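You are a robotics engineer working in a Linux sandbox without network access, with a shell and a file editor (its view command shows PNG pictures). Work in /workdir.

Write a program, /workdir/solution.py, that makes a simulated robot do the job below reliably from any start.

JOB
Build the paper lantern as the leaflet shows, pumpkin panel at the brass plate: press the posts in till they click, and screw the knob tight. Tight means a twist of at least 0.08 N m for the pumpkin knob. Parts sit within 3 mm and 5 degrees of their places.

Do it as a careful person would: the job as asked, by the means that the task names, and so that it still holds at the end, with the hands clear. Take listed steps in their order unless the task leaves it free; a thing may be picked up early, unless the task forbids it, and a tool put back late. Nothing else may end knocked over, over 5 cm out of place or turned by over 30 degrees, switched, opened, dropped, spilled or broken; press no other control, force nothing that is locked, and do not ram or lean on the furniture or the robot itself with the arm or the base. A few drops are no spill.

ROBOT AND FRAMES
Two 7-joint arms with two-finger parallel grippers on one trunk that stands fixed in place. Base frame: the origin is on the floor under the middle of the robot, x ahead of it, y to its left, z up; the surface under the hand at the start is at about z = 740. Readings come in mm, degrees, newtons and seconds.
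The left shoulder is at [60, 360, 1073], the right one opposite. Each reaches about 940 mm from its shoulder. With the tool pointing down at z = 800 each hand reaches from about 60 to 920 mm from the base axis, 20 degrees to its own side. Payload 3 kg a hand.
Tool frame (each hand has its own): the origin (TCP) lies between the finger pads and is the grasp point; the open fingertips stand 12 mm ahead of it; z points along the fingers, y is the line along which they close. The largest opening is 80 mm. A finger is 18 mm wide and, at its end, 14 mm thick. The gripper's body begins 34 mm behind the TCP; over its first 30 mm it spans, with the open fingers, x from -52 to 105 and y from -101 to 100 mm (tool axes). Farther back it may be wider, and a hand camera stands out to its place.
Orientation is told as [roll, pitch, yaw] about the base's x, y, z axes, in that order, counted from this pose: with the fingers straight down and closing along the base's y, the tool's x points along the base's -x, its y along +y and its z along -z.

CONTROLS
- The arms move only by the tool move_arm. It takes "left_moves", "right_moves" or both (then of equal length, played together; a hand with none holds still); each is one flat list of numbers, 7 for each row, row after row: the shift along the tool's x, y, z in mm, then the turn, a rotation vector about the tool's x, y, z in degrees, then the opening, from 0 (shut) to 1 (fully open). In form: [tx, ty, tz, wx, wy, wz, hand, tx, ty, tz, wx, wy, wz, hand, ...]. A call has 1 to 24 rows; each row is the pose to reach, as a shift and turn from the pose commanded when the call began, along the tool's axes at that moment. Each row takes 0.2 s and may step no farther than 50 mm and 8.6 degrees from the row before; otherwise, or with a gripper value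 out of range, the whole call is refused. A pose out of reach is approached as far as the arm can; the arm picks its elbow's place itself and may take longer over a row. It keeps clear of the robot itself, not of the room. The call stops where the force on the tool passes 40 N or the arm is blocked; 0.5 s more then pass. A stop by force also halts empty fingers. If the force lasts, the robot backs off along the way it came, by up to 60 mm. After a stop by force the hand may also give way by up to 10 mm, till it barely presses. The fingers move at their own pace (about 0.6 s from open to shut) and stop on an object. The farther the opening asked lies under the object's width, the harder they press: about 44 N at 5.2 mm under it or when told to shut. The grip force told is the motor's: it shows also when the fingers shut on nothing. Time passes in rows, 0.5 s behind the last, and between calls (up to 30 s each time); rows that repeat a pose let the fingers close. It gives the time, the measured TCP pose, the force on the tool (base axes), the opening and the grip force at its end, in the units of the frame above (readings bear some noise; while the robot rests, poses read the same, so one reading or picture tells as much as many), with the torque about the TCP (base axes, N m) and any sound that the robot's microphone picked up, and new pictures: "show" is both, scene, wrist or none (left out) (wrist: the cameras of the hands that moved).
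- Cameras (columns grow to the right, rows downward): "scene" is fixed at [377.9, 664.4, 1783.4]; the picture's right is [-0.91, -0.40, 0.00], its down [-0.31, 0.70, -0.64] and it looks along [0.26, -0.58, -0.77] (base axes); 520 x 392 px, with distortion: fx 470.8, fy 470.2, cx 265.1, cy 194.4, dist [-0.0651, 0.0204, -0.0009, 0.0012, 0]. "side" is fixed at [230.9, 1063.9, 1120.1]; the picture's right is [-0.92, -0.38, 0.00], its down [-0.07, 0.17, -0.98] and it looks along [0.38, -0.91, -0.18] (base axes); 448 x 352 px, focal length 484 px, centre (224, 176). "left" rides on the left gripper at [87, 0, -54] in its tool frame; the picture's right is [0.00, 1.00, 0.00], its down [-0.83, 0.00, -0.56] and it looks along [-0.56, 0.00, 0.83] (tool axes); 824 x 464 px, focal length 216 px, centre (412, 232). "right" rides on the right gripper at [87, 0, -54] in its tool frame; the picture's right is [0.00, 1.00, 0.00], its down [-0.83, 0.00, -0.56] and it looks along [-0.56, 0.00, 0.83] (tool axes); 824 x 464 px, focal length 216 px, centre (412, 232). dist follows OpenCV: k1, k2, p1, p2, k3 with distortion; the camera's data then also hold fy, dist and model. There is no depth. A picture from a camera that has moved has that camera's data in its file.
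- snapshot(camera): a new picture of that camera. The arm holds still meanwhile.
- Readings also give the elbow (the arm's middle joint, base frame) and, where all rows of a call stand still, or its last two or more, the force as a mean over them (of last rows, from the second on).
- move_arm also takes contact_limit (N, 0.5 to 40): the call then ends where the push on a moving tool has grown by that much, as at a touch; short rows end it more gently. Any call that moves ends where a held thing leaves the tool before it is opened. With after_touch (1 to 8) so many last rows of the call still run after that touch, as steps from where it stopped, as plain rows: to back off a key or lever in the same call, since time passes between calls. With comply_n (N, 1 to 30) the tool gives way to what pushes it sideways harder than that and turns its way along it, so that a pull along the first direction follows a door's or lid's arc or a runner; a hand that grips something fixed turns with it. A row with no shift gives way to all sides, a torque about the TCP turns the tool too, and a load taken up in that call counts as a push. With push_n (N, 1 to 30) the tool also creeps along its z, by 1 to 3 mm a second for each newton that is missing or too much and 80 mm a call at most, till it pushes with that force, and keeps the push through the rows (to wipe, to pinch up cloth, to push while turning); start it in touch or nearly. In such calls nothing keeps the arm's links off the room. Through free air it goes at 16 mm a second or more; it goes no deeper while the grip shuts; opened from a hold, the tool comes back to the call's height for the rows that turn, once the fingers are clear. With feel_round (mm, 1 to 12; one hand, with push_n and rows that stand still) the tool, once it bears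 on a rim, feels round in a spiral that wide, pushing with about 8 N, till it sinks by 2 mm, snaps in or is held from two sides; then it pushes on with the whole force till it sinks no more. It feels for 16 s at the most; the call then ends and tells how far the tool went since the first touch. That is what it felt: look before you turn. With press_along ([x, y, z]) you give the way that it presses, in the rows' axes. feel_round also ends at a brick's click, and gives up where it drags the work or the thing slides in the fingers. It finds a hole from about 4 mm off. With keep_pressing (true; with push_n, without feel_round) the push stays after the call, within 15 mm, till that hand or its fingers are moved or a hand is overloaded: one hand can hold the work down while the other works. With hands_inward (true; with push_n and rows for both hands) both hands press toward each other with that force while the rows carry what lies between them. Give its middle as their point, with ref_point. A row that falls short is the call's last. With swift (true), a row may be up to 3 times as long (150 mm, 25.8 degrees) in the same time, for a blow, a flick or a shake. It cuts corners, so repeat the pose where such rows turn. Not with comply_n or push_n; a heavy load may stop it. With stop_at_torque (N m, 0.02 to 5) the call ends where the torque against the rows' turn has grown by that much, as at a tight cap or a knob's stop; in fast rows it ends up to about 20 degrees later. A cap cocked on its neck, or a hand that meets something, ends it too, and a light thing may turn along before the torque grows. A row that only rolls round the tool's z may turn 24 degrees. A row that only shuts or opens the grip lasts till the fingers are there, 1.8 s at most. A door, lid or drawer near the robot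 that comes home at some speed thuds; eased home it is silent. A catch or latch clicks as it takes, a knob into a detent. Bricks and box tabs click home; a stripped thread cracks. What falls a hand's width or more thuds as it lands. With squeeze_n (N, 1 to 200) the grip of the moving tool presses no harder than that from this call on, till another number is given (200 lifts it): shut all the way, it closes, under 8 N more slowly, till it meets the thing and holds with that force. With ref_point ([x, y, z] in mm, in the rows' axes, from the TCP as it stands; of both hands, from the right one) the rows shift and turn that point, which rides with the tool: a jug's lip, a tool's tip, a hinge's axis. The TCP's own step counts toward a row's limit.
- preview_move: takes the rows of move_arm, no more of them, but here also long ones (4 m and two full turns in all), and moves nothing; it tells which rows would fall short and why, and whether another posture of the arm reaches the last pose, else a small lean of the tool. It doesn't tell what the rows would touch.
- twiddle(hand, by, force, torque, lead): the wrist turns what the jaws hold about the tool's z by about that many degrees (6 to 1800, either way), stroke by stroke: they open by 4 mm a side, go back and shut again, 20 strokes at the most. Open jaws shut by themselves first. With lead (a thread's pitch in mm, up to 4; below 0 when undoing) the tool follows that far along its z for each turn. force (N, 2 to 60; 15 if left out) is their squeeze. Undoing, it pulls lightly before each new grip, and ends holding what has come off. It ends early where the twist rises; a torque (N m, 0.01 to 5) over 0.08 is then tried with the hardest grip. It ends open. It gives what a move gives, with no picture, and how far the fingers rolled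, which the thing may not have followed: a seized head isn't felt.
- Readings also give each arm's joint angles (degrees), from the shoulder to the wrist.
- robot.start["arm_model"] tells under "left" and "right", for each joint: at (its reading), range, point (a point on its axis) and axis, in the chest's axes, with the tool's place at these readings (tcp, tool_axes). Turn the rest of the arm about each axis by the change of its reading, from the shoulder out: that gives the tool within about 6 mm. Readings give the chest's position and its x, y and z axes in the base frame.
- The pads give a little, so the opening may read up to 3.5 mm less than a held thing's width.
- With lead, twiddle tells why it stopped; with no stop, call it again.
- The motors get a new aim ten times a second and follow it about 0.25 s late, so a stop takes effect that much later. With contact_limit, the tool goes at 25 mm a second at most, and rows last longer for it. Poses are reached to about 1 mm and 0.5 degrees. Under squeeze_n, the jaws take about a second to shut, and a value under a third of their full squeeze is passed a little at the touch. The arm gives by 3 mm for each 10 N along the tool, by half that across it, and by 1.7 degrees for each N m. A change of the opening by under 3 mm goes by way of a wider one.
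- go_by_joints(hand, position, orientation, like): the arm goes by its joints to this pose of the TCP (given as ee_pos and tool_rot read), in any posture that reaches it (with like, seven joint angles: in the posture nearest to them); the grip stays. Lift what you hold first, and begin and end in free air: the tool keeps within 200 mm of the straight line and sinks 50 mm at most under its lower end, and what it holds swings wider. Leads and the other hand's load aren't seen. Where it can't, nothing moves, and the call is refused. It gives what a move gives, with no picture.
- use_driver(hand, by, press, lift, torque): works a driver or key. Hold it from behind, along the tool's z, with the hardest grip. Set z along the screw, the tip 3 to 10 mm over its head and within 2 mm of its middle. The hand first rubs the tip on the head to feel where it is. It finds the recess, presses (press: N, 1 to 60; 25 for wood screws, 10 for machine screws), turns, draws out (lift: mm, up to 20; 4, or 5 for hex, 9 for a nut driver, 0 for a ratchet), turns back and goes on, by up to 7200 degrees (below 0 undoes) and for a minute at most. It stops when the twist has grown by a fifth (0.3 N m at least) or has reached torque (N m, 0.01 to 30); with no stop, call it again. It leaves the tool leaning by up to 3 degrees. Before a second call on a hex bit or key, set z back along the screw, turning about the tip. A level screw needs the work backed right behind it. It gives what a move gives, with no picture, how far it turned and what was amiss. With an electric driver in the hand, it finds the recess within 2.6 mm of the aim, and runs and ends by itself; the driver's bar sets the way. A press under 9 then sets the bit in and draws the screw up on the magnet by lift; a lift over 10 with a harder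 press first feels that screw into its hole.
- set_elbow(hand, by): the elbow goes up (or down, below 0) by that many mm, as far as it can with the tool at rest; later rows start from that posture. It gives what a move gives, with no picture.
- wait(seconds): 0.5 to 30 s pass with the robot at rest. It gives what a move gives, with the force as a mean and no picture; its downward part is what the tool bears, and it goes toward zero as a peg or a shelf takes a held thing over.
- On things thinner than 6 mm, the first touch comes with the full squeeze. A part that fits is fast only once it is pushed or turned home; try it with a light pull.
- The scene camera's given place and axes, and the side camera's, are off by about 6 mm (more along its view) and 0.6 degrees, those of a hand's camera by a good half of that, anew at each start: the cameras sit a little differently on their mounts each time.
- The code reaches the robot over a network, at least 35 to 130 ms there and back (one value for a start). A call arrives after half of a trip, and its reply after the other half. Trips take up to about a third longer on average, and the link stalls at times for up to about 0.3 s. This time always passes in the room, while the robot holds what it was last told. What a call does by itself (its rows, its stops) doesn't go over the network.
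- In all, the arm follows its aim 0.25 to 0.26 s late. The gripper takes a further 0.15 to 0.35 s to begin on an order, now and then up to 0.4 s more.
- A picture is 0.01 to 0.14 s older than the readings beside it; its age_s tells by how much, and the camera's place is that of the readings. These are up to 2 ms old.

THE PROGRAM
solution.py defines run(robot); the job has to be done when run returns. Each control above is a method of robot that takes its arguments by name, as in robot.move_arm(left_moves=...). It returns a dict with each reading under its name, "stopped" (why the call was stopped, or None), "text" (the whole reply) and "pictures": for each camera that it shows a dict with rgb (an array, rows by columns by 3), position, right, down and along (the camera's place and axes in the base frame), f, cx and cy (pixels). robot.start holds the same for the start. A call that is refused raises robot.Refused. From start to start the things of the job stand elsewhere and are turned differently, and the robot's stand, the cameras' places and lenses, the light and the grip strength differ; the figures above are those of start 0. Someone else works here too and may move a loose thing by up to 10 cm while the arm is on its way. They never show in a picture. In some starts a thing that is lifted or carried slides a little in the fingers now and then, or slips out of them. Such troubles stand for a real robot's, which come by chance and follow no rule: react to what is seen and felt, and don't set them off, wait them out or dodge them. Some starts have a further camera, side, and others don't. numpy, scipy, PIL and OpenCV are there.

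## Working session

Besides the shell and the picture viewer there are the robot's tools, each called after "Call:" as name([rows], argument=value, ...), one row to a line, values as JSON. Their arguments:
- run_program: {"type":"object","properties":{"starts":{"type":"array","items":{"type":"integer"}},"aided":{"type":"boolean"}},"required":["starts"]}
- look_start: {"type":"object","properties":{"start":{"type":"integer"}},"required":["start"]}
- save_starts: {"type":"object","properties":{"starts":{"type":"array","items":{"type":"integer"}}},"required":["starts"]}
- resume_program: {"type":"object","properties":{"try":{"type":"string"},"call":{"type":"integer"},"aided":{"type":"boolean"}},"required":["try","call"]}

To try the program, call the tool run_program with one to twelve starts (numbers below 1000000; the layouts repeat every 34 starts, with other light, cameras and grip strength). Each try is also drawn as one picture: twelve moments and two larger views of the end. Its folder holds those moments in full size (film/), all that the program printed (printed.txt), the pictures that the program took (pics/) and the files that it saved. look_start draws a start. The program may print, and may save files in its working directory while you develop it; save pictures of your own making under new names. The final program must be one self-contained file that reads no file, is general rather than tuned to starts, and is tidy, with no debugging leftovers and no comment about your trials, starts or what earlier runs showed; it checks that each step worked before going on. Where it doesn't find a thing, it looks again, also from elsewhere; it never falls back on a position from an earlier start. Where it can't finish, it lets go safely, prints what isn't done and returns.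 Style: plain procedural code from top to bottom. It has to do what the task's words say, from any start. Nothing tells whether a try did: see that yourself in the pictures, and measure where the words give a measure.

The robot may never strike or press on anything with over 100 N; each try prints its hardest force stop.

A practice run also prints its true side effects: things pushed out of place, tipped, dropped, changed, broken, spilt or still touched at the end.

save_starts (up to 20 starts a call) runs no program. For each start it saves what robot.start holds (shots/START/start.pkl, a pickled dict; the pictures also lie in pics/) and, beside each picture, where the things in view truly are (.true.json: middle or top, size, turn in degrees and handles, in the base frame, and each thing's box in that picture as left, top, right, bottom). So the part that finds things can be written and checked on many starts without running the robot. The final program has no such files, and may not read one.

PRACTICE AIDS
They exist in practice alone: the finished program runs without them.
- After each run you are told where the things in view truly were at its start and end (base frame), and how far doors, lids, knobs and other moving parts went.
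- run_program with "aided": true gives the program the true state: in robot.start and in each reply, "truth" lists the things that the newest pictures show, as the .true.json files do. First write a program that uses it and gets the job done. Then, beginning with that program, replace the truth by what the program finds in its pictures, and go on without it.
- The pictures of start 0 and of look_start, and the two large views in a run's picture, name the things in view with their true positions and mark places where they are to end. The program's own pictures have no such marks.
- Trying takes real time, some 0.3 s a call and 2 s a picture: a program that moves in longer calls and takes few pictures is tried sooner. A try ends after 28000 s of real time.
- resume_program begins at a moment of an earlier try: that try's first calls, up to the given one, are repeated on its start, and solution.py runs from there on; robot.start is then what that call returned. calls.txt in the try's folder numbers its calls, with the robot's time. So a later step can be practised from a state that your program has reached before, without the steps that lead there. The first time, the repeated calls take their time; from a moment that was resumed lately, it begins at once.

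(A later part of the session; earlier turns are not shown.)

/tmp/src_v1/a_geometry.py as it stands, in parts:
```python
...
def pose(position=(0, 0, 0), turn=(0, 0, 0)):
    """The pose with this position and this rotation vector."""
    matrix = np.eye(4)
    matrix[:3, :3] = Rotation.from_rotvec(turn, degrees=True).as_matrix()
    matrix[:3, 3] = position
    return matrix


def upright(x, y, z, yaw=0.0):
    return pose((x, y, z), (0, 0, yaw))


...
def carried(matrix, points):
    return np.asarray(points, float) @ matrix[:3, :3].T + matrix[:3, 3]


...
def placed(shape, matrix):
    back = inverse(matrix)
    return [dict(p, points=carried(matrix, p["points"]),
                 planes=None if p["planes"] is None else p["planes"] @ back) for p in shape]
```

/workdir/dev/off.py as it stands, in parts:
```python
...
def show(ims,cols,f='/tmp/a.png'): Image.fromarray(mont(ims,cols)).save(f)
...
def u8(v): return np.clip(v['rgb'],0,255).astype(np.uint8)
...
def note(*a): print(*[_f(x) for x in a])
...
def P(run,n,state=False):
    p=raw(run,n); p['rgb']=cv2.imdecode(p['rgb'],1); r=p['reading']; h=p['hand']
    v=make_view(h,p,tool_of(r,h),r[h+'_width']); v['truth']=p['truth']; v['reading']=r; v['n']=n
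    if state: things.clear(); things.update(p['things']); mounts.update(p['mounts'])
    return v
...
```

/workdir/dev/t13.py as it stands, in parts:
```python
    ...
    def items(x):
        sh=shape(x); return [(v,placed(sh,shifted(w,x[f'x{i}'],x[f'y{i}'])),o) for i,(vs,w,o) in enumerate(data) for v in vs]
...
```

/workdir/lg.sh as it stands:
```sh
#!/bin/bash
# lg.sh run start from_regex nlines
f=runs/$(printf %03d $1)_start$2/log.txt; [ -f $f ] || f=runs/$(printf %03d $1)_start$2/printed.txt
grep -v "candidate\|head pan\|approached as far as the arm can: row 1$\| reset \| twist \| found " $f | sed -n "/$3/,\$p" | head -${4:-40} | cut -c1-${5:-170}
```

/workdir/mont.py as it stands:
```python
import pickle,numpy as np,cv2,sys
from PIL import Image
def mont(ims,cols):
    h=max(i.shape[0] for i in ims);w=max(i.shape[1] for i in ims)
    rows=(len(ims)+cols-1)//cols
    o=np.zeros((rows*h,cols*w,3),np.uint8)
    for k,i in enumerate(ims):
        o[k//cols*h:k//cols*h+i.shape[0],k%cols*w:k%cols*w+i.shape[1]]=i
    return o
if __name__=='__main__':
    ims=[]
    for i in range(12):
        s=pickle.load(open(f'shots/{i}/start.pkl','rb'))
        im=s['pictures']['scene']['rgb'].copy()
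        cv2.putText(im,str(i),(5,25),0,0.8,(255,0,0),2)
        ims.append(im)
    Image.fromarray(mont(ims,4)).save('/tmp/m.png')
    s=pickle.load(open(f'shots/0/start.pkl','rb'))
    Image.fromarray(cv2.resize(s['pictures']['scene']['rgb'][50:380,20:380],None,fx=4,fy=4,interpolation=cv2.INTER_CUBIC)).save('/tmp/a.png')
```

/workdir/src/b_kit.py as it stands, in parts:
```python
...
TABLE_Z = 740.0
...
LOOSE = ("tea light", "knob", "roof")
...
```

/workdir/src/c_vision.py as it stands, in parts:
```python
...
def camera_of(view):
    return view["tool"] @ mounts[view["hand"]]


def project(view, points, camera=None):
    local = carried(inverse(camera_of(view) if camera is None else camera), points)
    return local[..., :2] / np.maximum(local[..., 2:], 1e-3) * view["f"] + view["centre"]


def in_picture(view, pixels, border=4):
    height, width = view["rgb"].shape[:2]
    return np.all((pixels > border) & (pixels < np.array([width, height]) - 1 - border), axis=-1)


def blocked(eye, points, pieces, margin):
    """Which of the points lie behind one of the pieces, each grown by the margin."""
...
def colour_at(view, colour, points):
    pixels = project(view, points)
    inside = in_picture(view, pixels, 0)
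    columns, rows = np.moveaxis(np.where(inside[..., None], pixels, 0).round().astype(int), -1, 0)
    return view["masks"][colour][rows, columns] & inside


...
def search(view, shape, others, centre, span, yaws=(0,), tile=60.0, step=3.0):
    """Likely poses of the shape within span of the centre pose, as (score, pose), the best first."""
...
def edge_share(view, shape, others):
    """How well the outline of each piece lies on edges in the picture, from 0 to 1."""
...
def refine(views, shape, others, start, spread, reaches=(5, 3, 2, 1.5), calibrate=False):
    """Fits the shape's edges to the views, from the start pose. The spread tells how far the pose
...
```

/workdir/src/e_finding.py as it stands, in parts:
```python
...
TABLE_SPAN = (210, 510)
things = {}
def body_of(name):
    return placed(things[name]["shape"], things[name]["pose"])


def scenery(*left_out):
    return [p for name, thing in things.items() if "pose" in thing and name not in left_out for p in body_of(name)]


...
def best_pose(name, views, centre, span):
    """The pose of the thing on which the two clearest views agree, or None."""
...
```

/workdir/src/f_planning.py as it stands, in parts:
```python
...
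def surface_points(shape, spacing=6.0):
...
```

```bash
cd /workdir; ./lg.sh 21 2 "DROPPED post 4" 16 200; ./lg.sh 21 17 "DROPPED post 2" 14 200; grep -h " end " runs/021_*/log.txt | grep -v "board\|leaflet\|foot" | sed 's/^[0-9]*s c[0-9]* p[0-9]* end //' | awk '{t=$(NF-2); if (t>3) print}' | sort | cut -c1-100; cd dev; cat > t17.py <<'E'
from off import *
import re
ims=[]
for s in (0,2,3,5,8,10,13,16,17,1,9,14):
    L_=open(f'/workdir/runs/021_start{s}/log.txt').read()
    n=int(re.search(r'p(\d+) overlook',L_)[1])
    v=P((21,s),n+6); im=(255*(u8(v)/255.)**.7).astype(np.uint8)[120:360,170:640]; im=cv2.resize(im,None,fx=1.3,fy=1.3,interpolation=cv2.INTER_CUBIC)
    cv2.putText(im,f'{s}:{n+6}',(5,20),0,0.7,(255,0,0),2); ims.append(im)
show(ims,3)
E
python t17.py
```

```text
206s c116 p33 DROPPED post 4 2 10 <656.0 169.7 999.2|-0.0 179.9 0.3>
206s c117 p34 plan tea light right 0 [ 691.11 -411.52  764.44   18.55    0.06    0.01] 0 0 9.00
212s c122 p35 measure tea light <691.4 -405.1 744.9|18.9 -0.1 -0.0> 1.00 1.00
      TRUE p36 teal treat box (810.0, -355.0, 405.0) -90.0 0
      TRUE p36 orange treat box (810.0, -275.0, 405.0) -90.0 0
218s c125 p36 measure tea light <691.3 -405.3 745.4|19.4 -0.2 -0.0> 0.98 0.79
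221s c127 p37 measure tea light <691.1 -405.3 745.7|19.2 -0.4 -0.1> 1.00 0.77
221s c127 p37 BLOCKED tea light
223s c128 p37 plan tea light right 0 [ 690.97 -411.75  764.12   19.21   -0.39   -0.06] 0 0 9.00
224s c130 p38 measure tea light <691.3 -405.1 744.9|19.1 -0.4 -0.1> 1.00 1.00
230s c133 p39 measure tea light <691.2 -405.1 745.4|19.6 -0.3 -0.1> 0.98 0.79
233s c135 p40 measure tea light <691.0 -404.9 745.6|19.3 -0.4 -0.1> 1.00 0.77
233s c135 p40 BLOCKED tea light
235s c136 p40 plan tea light right 0 [ 690.85 -411.32  763.99   19.28   -0.36   -0.06] 0 0 9.00
236s c138 p41 measure tea light <691.1 -405.4 744.7|19.2 -0.4 -0.1> 1.00 1.00
242s c141 p42 measure tea light <691.2 -404.8 745.4|19.5 -0.5 -0.1> 0.98 0.79
197s c108 p30 DROPPED post 2 2 8 <723.1 40.8 1000.1|0.2 180.0 0.2>
      TRUE p31 corner post (652.0, 148.0, 822.0) -90.0 0
197s c109 p31 plan post 3 left 0 [640.   223.13 846.     0.     0.08  -1.24] 0 0 4.00
201s c112 p32 measure post 3 <640.0 223.2 748.0|-0.0 0.2 -0.0> 0.97 1.00
203s c114 p33 measure post 3 <640.0 223.0 748.0|-0.0 0.1 -0.1> 1.00 0.98
206s c116 p34 measure post 3 <639.8 222.9 748.0|-0.1 0.1 0.3> 0.98 0.99
206s c116 p34 BLOCKED post 3
208s c117 p34 plan post 3 left 0 [640.03 223.04 846.    -0.07   0.11   0.28] 0 0 4.00
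209s c119 p35 measure post 3 <639.6 223.0 748.0|-0.1 0.1 -0.1> 1.00 1.00
210s c121 p36 measure post 3 <640.2 223.2 748.0|-0.0 0.1 0.1> 0.96 0.97
214s c123 p37 measure post 3 <639.8 223.0 748.0|-0.0 0.0 0.1> 0.98 1.00
214s c123 p37 BLOCKED post 3
216s c124 p37 plan post 3 left 0 [639.81 223.12 846.    -0.04   0.03   0.08] 0 0 4.00
217s c126 p38 measure post 3 <640.2 223.0 748.0|-0.0 0.1 0.1> 0.97 0.96
acorn lantern panel [719.00 -72.00 747.00] 90 [746.00 749.00]
acorn lantern panel [733.00 2.00 803.00] 42 [762.00 844.00]
acorn lantern panel [759.00 -237.00 761.00] 88 [746.00 777.00]
bat lantern panel [663.00 -155.00 786.00] 90 [746.00 826.00]
bat lantern panel [802.00 -127.00 769.00] 90 [768.00 771.00]
bat lantern panel [805.00 -172.00 770.00] 85 [746.00 794.00]
battery tea light [678.00 -72.00 771.00] 33 [741.00 801.00]
battery tea light [691.00 -411.00 763.00] 19 [737.00 790.00]
battery tea light [774.00 -267.00 759.00] 133 [729.00 789.00]
corner post [565.00 61.00 755.00] 90 [746.00 764.00]
corner post [587.00 107.00 755.00] 90 [746.00 764.00]
corner post [598.00 118.00 754.00] 97 [737.00 770.00]
corner post [601.00 -10.00 766.00] 104 [741.00 791.00]
corner post [613.00 158.00 756.00] 98 [739.00 774.00]
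corner post [619.00 31.00 755.00] 90 [746.00 764.00]
corner post [631.00 -6.00 766.00] 102 [744.00 789.00]
corner post [636.00 -11.00 792.00] 112 [759.00 825.00]
corner post [640.00 185.00 806.00] 37 [750.00 863.00]
corner post [640.00 226.00 813.00] 15 [748.00 877.00]
corner post [649.00 -103.00 774.00] 98 [756.00 792.00]
corner post [653.00 75.00 769.00] 88 [758.00 781.00]
corner post [664.00 136.00 764.00] 85 [745.00 783.00]
corner post [677.00 96.00 783.00] 72 [755.00 812.00]
corner post [678.00 66.00 774.00] 72 [746.00 802.00]
corner post [678.00 98.00 770.00] 87 [757.00 782.00]
corner post [688.00 67.00 771.00] 90 [762.00 780.00]
corner post [690.00 83.00 813.00] 15 [749.00 877.00]
corner post [692.00 210.00 770.00] 87 [756.00 783.00]
corner post [696.00 16.00 769.00] 75 [743.00 794.00]
corner post [707.00 123.00 763.00] 81 [745.00 781.00]
corner post [715.00 118.00 755.00] 90 [746.00 764.00]
corner post [716.00 -127.00 765.00] 100 [744.00 786.00]
corner post [723.00 -85.00 771.00] 90 [762.00 780.00]
corner post [729.00 159.00 755.00] 90 [746.00 764.00]
corner post [732.00 141.00 761.00] 96 [745.00 777.00]
corner post [754.00 4.00 755.00] 90 [746.00 764.00]
corner post [756.00 -42.00 771.00] 90 [762.00 780.00]
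corner post [763.00 58.00 771.00] 90 [762.00 780.00]
corner post [772.00 189.00 773.00] 92 [760.00 785.00]
corner post [851.00 -14.00 755.00] 90 [746.00 764.00]
lantern roof [652.00 -229.00 782.00] 10 [746.00 819.00]
lantern roof [655.00 -192.00 796.00] 6 [763.00 828.00]
lantern roof [676.00 -146.00 788.00] 16 [746.00 830.00]
lantern roof [719.00 -142.00 789.00] 12 [746.00 832.00]
lantern roof [722.00 -129.00 799.00] 20 [746.00 852.00]
leaf lantern panel [706.00 250.00 754.00] 83 [746.00 762.00]
leaf lantern panel [715.00 40.00 760.00] 83 [746.00 775.00]
leaf lantern panel [724.00 103.00 756.00] 90 [746.00 766.00]
pumpkin knob [769.00 -149.00 757.00] 134 [733.00 781.00]
pumpkin knob [782.00 -213.00 761.00] 11 [744.00 779.00]
pumpkin lantern panel [679.00 148.00 801.00] 42 [745.00 856.00]
pumpkin lantern panel [689.00 146.00 760.00] 90 [758.00 763.00]
pumpkin lantern panel [770.00 51.00 769.00] 91 [767.00 771.00]
```

View /tmp/a.png

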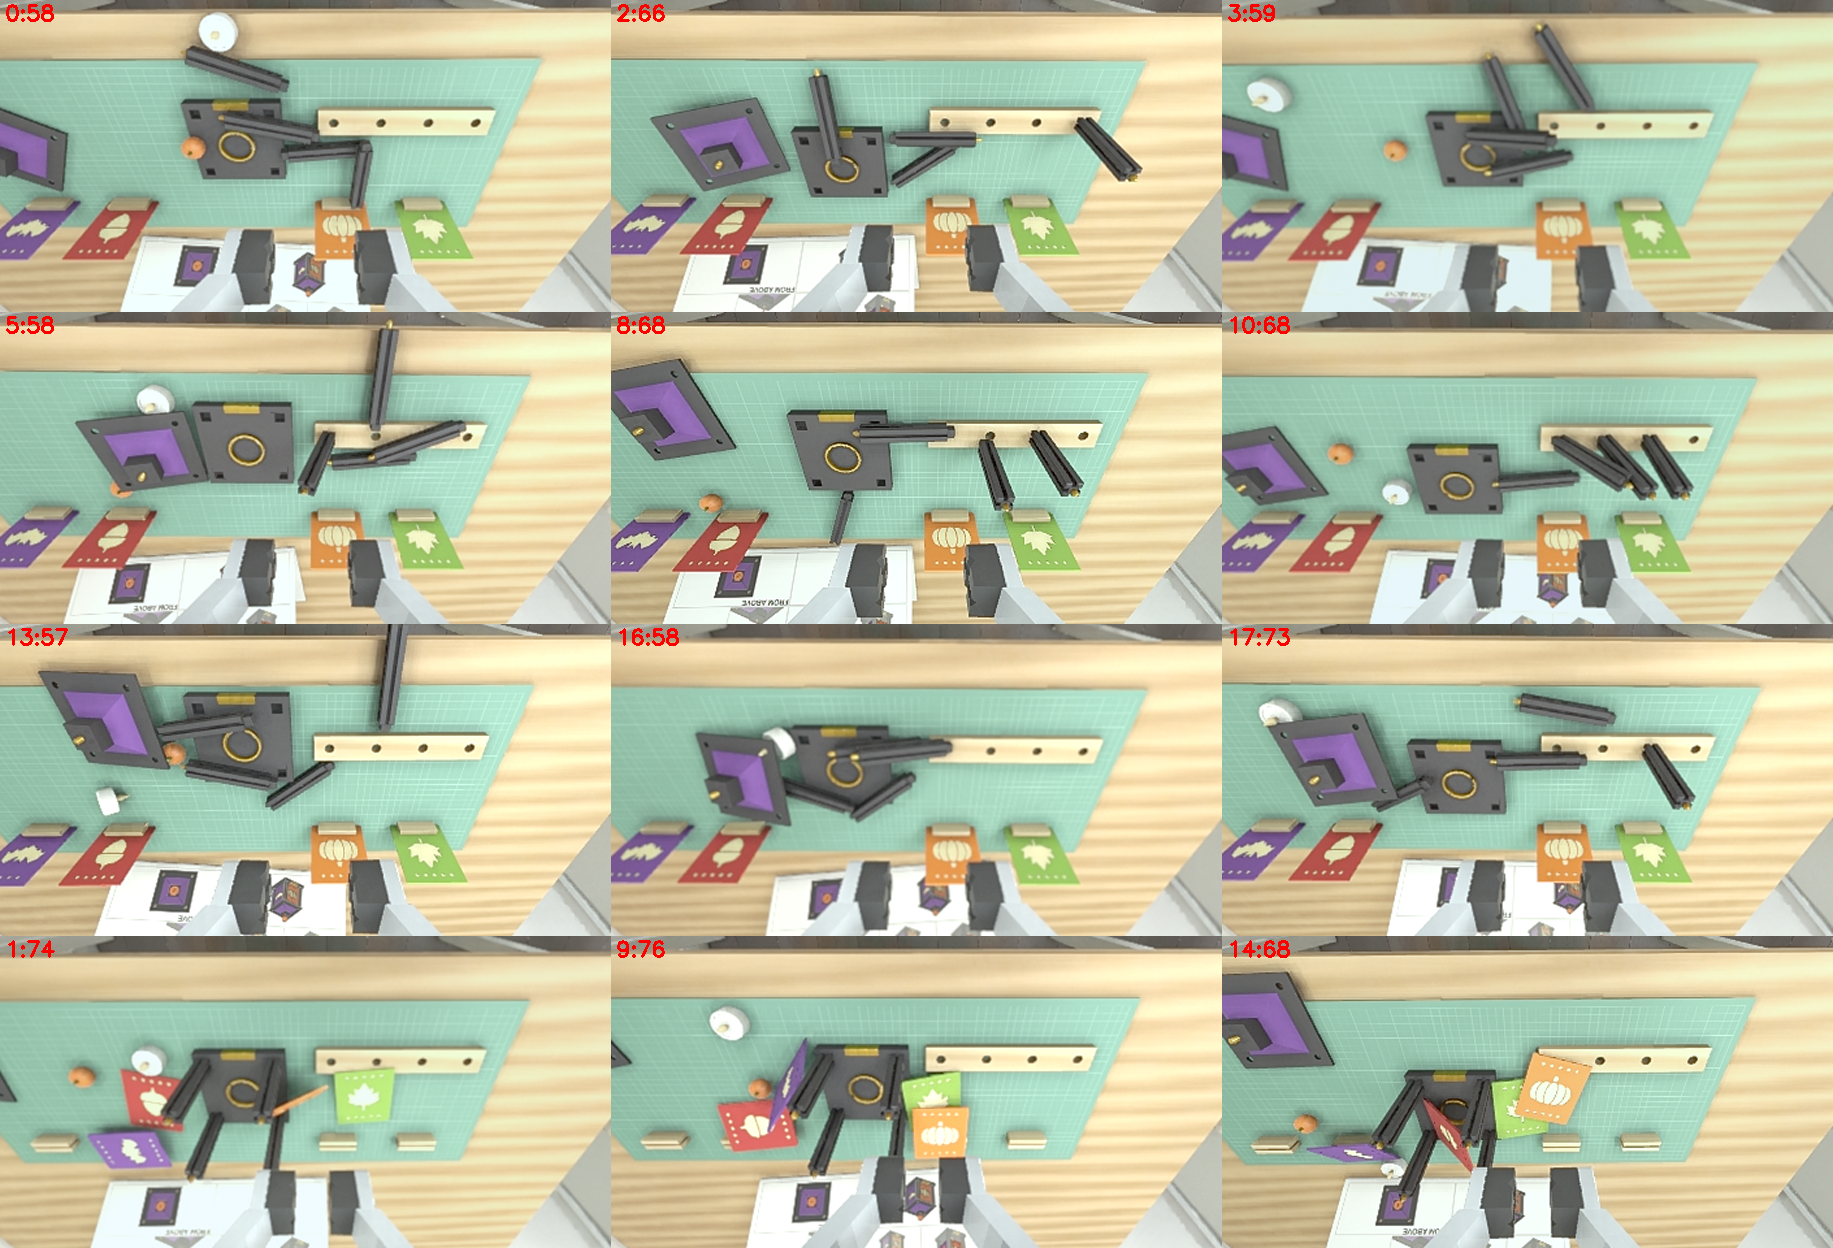

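```bash
cd /workdir/dev; cp -r ../src ../dev/src_v1; cat > fallen.py <<'E'
def colour_votes(name, views, points):
    """For each point, how far the views speak for the thing being there: they show its colour
    where no other thing accounts for it, and none shows the point bare."""
    colour, others = things[name]["shape"][0]["colour"], scenery(name)
    alike = [p for other, thing in things.items() if other != name and "pose" in thing
             and (other == "leaflet" or any(p["colour"] == colour for p in thing["shape"])) for p in body_of(other)]
    votes, witnesses = np.zeros(len(points)), np.zeros(len(points))
    for view in views:
        eye = camera_of(view)[:3, 3]
        seen = in_picture(view, project(view, points)) & ~blocked(eye, points, others + view["fingers"], 1.0)
        unexplained = ~blocked(eye, eye + 5 * (points - eye), alike, 2.0)
        votes += seen * np.where(colour_at(view, colour, points), unexplained, -2.0)
        witnesses += seen
    return np.where(witnesses > 1, votes / (witnesses + 1), -1.0).clip(min=-1)


def fallen_pose(name, views, step=3.0):
    """The pose of a thing that may lie any way up, or None."""
    thing = things[name]
    main, others = thing["shape"][0], scenery(name)
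    low = np.r_[things["mat"]["pose"][:2, 3] - TABLE_SPAN, TABLE_Z]
    size = (np.r_[2 * np.array(TABLE_SPAN), 140] / step).astype(int)
    grid = low + step * np.moveaxis(np.indices(size), 0, -1)
    likely = sum(colour_at(view, main["colour"], grid) for view in views) > 2
    votes = np.full(size, -1.0)
    votes[likely] = colour_votes(name, views, grid[likely])
    if not (votes > 0.2).any():
        return None
    middle = (main["points"].min(axis=0) + main["points"].max(axis=0)) / 2
    marks = 0.85 * (surface_points([main], 14.0) - middle)
    chance = np.random.default_rng(0)
    places, turns = chance.choice(grid[votes > 0.2], 6000), Rotation.random(6000, random_state=0)
    for scale in np.geomspace(20, 0.5, 20):
        turns = Rotation.from_rotvec(chance.normal(0, scale, (6000, 3)), degrees=True) * turns
        places = places + chance.normal(0, scale / 2, (6000, 3))
        cells = (places[:, :, None] + turns.as_matrix() @ marks.T - low[:, None]) / step
        sc = map_coordinates(votes, cells.swapaxes(0, 1), order=1, cval=-1).mean(axis=1)
        best = np.argsort(-sc)[:300].repeat(20)
        places, turns = places[best], turns[best]
    rough = pose(places[0], turns[0].as_rotvec(degrees=True))
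    fits = [refine(views, thing["shape"], others, rough @ pose(turn=(flip, 0, 0)) @ upright(0, 0, 0, roll) @ pose(-middle),
                   (5, 5, 5, 5, 5, 15), (5, 3, 2, 1.5))[0] for flip in (0, 180) for roll in (0, 30, 60)]
    merits = [np.mean([edge_share(view, placed(thing["shape"], where), others) for view in views]) for where in fits]
    note("fallen", name, likely.sum(), sc.max(), rough, merits)
    return fits[np.argmax(merits)]
E
cat > t18.py <<'E'
from off import *
import re,time
exec(open('fallen.py').read())
for s in map(int,sys.argv[1:]):
    L_=open(f'/workdir/runs/021_start{s}/log.txt').read()
    n=int(re.search(r'p(\d+) overlook',L_)[1]); m=int(re.search(r'p(\d+) close$',L_,re.M)[1])
    views=[P((21,s),k,state=True) for k in range(n+1,m+1)]
    truth={(t['name'],tuple(t['centre'])):t for v in views for t in v['truth']}
    lost=[k for k in things if 'pose' not in things[k]]
    print('==',s,lost,len(views))
    for name in sorted(lost,key=lambda k:(k!='roof','post' not in k)):
        t=time.time()
        if name in LOOSE:
            w=best_pose(name,views,upright(*things["mat"]["pose"][:2, 3], things[name]["level"]),TABLE_SPAN) if 0 else None
        w=fallen_pose(name,views)
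        if w is None: print(name,'none'); continue
        pts=np.vstack([p['points'] for p in things[name]['shape']]); c=carried(w,(0,0,pts[:,2].max()/2))
        key={'post':'post','tea':'tea','knob':'knob','roof':'roof'}.get(name.split()[0],name.split()[0]+' lantern')
        T=min((t for t in truth.values() if key in t['name']),key=lambda t:np.linalg.norm(c-t['centre']))
        print('   ->',name,'err',(c-T['centre']).round(1),'tilt',round(np.degrees(np.arccos(w[2,2]))),T['tilt'],T['centre'],round(time.time()-t))
        things[name]['pose']=w
E
(python t18.py 0 2 3 5 8 10 > /tmp/o1 2>&1 & python t18.py 1 9 14 13 16 17 > /tmp/o2 2>&1; wait); cat /tmp/o1 /tmp/o2 | cut -c1-150
```

```text
== 0 ['post 1', 'post 2', 'post 3', 'post 4', 'tea light', 'roof', 'knob'] 14
Traceback (most recent call last):
  File "/workdir/dev/t18.py", line 15, in <module>
    w=fallen_pose(name,views)
  File "<string>", line 30, in fallen_pose
  File "<string>", line 8, in surface_points
  File "scipy/spatial/_qhull.pyx", line 2492, in scipy.spatial._qhull.ConvexHull.__init__
  File "scipy/spatial/_qhull.pyx", line 356, in scipy.spatial._qhull._Qhull.__init__
scipy.spatial._qhull.QhullError: QH6154 Qhull precision error: Initial simplex is flat (facet 1 is coplanar with the interior point)

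While executing:  | qhull i Qt
Options selected for Qhull 2020.2.r 2020/08/31:
  run-id 535431868  incidence  Qtriangulate  _pre-merge  _zero-centrum
  _max-width 80  Error-roundoff 5.5e-14  _one-merge 3.9e-13
  _near-inside 1.9e-12  Visible-distance 1.1e-13  U-max-coplanar 1.1e-13
  Width-outside 2.2e-13  _wide-facet 6.7e-13  _maxoutside 4.4e-13

The input to qhull appears to be less than 3 dimensional, or a
computation has overflowed.

Qhull could not construct a clearly convex simplex from points:
- p3(v4):    40    40   5.5
- p1(v3):   -40    40   5.5
- p2(v2):    40   -40   5.5
- p0(v1):   -40   -40   5.5

The center point is coplanar with a facet, or a vertex is coplanar
with a neighboring facet.  The maximum round off error for
computing distances is 5.5e-14.  The center point, facets and distances
to the center point are as follows:

center point        0        0      5.5

facet p1 p2 p0 distance=    0
facet p3 p2 p0 distance=    0
facet p3 p1 p0 distance=    0
facet p3 p1 p2 distance=    0

These points either have a maximum or minimum x-coordinate, or
they maximize the determinant for k coordinates.  Trial points
are first selected from points that maximize a coordinate.

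The min and max coordinates for each dimension are:
  0:       -40        40  difference=   80
  1:       -40        40  difference=   80
  2:       5.5       5.5  difference=    0

If the input should be full dimensional, you have several options that
may determine an initial simplex:
  - use 'QJ'  to joggle the input and make it full dimensional
  - use 'QbB' to scale the points to the unit cube
  - use 'QR0' to randomly rotate the input for different maximum points
  - use 'Qs'  to search all points for the initial simplex
  - use 'En'  to specify a maximum roundoff error less than 5.5e-14.
  - trace execution with 'T3' to see the determinant for each point.

If the input is lower dimensional:
  - use 'QJ' to joggle the input and make it full dimensional
  - use 'Qbk:0Bk:0' to delete coordinate k from the input.  You should
    pick the coordinate with the least range.  The hull will have the
    correct topology.
  - determine the flat containing the points, rotate the points
    into a coordinate plane, and delete the other coordinates.
  - add one or more points to make the input full dimensional.

== 1 ['acorn panel', 'leaf panel', 'bat panel', 'pumpkin panel', 'knob'] 14
fallen acorn panel 28209 0.36 <716.8 -74.2 748.3|11.0 86.4 -8.1> [0.93 0.27 0.17 0.95 0.95 0.14]
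   -> acorn panel err [-0.2  0.   0.2] tilt 90 90 [719.0, -72.0, 747.0] 18
fallen leaf panel 31313 0.41 <704.1 247.7 754.2|-2.9 93.8 4.8> [0.81 0.81 0.10 0.83 0.28 0.19]
   -> leaf panel err [-0.2 -0.3 -0.2] tilt 83 83 [706.0, 250.0, 754.0] 18
fallen bat panel 67130 0.46 <799.1 -127.3 771.3|-67.5 -70.7 -67.7> [0.97 0.29 0.16 0.96 0.91 0.16]
   -> bat panel err [ 0.6 -0.2  0.7] tilt 90 90 [802.0, -127.0, 769.0] 26
fallen pumpkin panel 26168 0.15 <678.9 142.8 801.7|-28.6 136.0 -20.2> [0.88 0.14 0.08 0.89 0.13 0.07]
   -> pumpkin panel err [-0.2 -0.4 -0.5] tilt 42 42 [679.0, 148.0, 801.0] 19
fallen knob 26168 0.65 <663.9 -151.1 756.1|-161.3 19.0 72.3> [0.75 0.75 0.75 0.76 0.75 0.75]
   -> knob err [ 2.7  0.1 -0.4] tilt 44 0 [663.0, -151.0, 760.0] 16
== 9 ['acorn panel', 'leaf panel', 'bat panel', 'pumpkin panel', 'knob'] 14
fallen acorn panel 43843 0.42 <762.1 -235.9 762.4|-80.4 57.9 62.6> [0.95 0.95 0.08 0.95 0.95 0.31]
   -> acorn panel err [-0.4  0.1  0. ] tilt 92 88 [759.0, -237.0, 761.0] 21
fallen leaf panel 20423 0.26 <682.2 31.3 769.3|91.8 -13.6 42.3> [0.12 0.23 0.14 0.14 0.09 0.10]
   -> leaf panel err [-28.2 -12.9   3.7] tilt 93 83 [715.0, 40.0, 760.0] 19
fallen bat panel 55997 0.42 <662.9 -154.7 790.9|32.1 -99.0 -83.4> [0.75 0.16 0.15 0.74 0.09 0.10]
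   -> bat panel err [-0.4  0.1  0.6] tilt 90 90 [663.0, -155.0, 786.0] 24
fallen pumpkin panel 37405 0.27 <768.7 47.5 770.3|-124.3 0.5 -129.7> [0.90 0.90 0.19 0.90 0.31 0.23]
   -> pumpkin panel err [ 0.4 -0.2  1. ] tilt 90 91 [770.0, 51.0, 769.0] 20
fallen knob 37405 0.60 <689.9 -212.2 754.8|-44.6 57.9 18.2> [0.64 0.64 0.65 0.64 0.64 0.63]
   -> knob err [ 1.9  2.1 -1.9] tilt 73 0 [689.0, -212.0, 760.0] 17
== 14 ['acorn panel', 'leaf panel', 'bat panel', 'pumpkin panel', 'knob'] 14
fallen acorn panel 42973 0.35 <729.3 1.1 803.6|-30.4 -34.7 -80.1> [0.70 0.22 0.09 0.67 0.27 0.17]
   -> acorn panel err [-0.9 -0.6 -0. ] tilt 43 42 [733.0, 2.0, 803.0] 20
fallen leaf panel 22191 0.35 <720.3 77.3 764.4|40.4 66.1 64.7> [0.17 0.19 0.20 0.15 0.18 0.18]
   -> leaf panel err [ -2.4 -24.8   6.5] tilt 74 90 [724.0, 103.0, 756.0] 18
fallen bat panel 45275 0.44 <801.8 -173.7 772.3|-70.4 -52.8 -42.7> [0.88 0.24 0.10 0.87 0.87 0.11]
   -> bat panel err [-0.3  0.2  0.1] tilt 85 85 [805.0, -172.0, 770.0] 20
fallen pumpkin panel 31066 -0.08 <687.3 145.2 759.8|-122.5 9.8 123.1> [0.88 0.27 0.29 0.88 0.87 0.19]
   -> pumpkin panel err [-0.3 -0.1  0.6] tilt 90 90 [689.0, 146.0, 760.0] 17
fallen knob 31066 0.54 <750.6 -236.1 755.1|-39.0 38.9 -153.1> [0.69 0.69 0.70 0.68 0.68 0.69]
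   -> knob err [ 1.6 -0.8 -0.6] tilt 37 0 [750.0, -236.0, 760.0] 14
== 13 ['post 1', 'post 2', 'post 3', 'post 4', 'tea light', 'roof', 'knob'] 14
Traceback (most recent call last):
  File "/workdir/dev/t18.py", line 15, in <module>
    w=fallen_pose(name,views)
  File "<string>", line 30, in fallen_pose
  File "<string>", line 8, in surface_points
  File "scipy/spatial/_qhull.pyx", line 2492, in scipy.spatial._qhull.ConvexHull.__init__
  File "scipy/spatial/_qhull.pyx", line 356, in scipy.spatial._qhull._Qhull.__init__
scipy.spatial._qhull.QhullError: QH6154 Qhull precision error: Initial simplex is flat (facet 1 is coplanar with the interior point)

While executing:  | qhull i Qt
Options selected for Qhull 2020.2.r 2020/08/31:
  run-id 540289091  incidence  Qtriangulate  _pre-merge  _zero-centrum
  _max-width 80  Error-roundoff 5.5e-14  _one-merge 3.9e-13
  _near-inside 1.9e-12  Visible-distance 1.1e-13  U-max-coplanar 1.1e-13
  Width-outside 2.2e-13  _wide-facet 6.7e-13  _maxoutside 4.4e-13

The input to qhull appears to be less than 3 dimensional, or a
computation has overflowed.

Qhull could not construct a clearly convex simplex from points:
- p3(v4):    40    40   5.5
- p1(v3):   -40    40   5.5
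- p2(v2):    40   -40   5.5
- p0(v1):   -40   -40   5.5

The center point is coplanar with a facet, or a vertex is coplanar
with a neighboring facet.  The maximum round off error for
computing distances is 5.5e-14.  The center point, facets and distances
to the center point are as follows:

center point        0        0      5.5

facet p1 p2 p0 distance=    0
facet p3 p2 p0 distance=    0
facet p3 p1 p0 distance=    0
facet p3 p1 p2 distance=    0

These points either have a maximum or minimum x-coordinate, or
they maximize the determinant for k coordinates.  Trial points
are first selected from points that maximize a coordinate.

The min and max coordinates for each dimension are:
  0:       -40        40  difference=   80
  1:       -40        40  difference=   80
  2:       5.5       5.5  difference=    0

If the input should be full dimensional, you have several options that
may determine an initial simplex:
  - use 'QJ'  to joggle the input and make it full dimensional
  - use 'QbB' to scale the points to the unit cube
  - use 'QR0' to randomly rotate the input for different maximum points
  - use 'Qs'  to search all points for the initial simplex
  - use 'En'  to specify a maximum roundoff error less than 5.5e-14.
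  - trace execution with 'T3' to see the determinant for each point.

If the input is lower dimensional:
  - use 'QJ' to joggle the input and make it full dimensional
  - use 'Qbk:0Bk:0' to delete coordinate k from the input.  You should
    pick the coordinate with the least range.  The hull will have the
    correct topology.
  - determine the flat containing the points, rotate the points
    into a coordinate plane, and delete the other coordinates.
  - add one or more points to make the input full dimensional.
```

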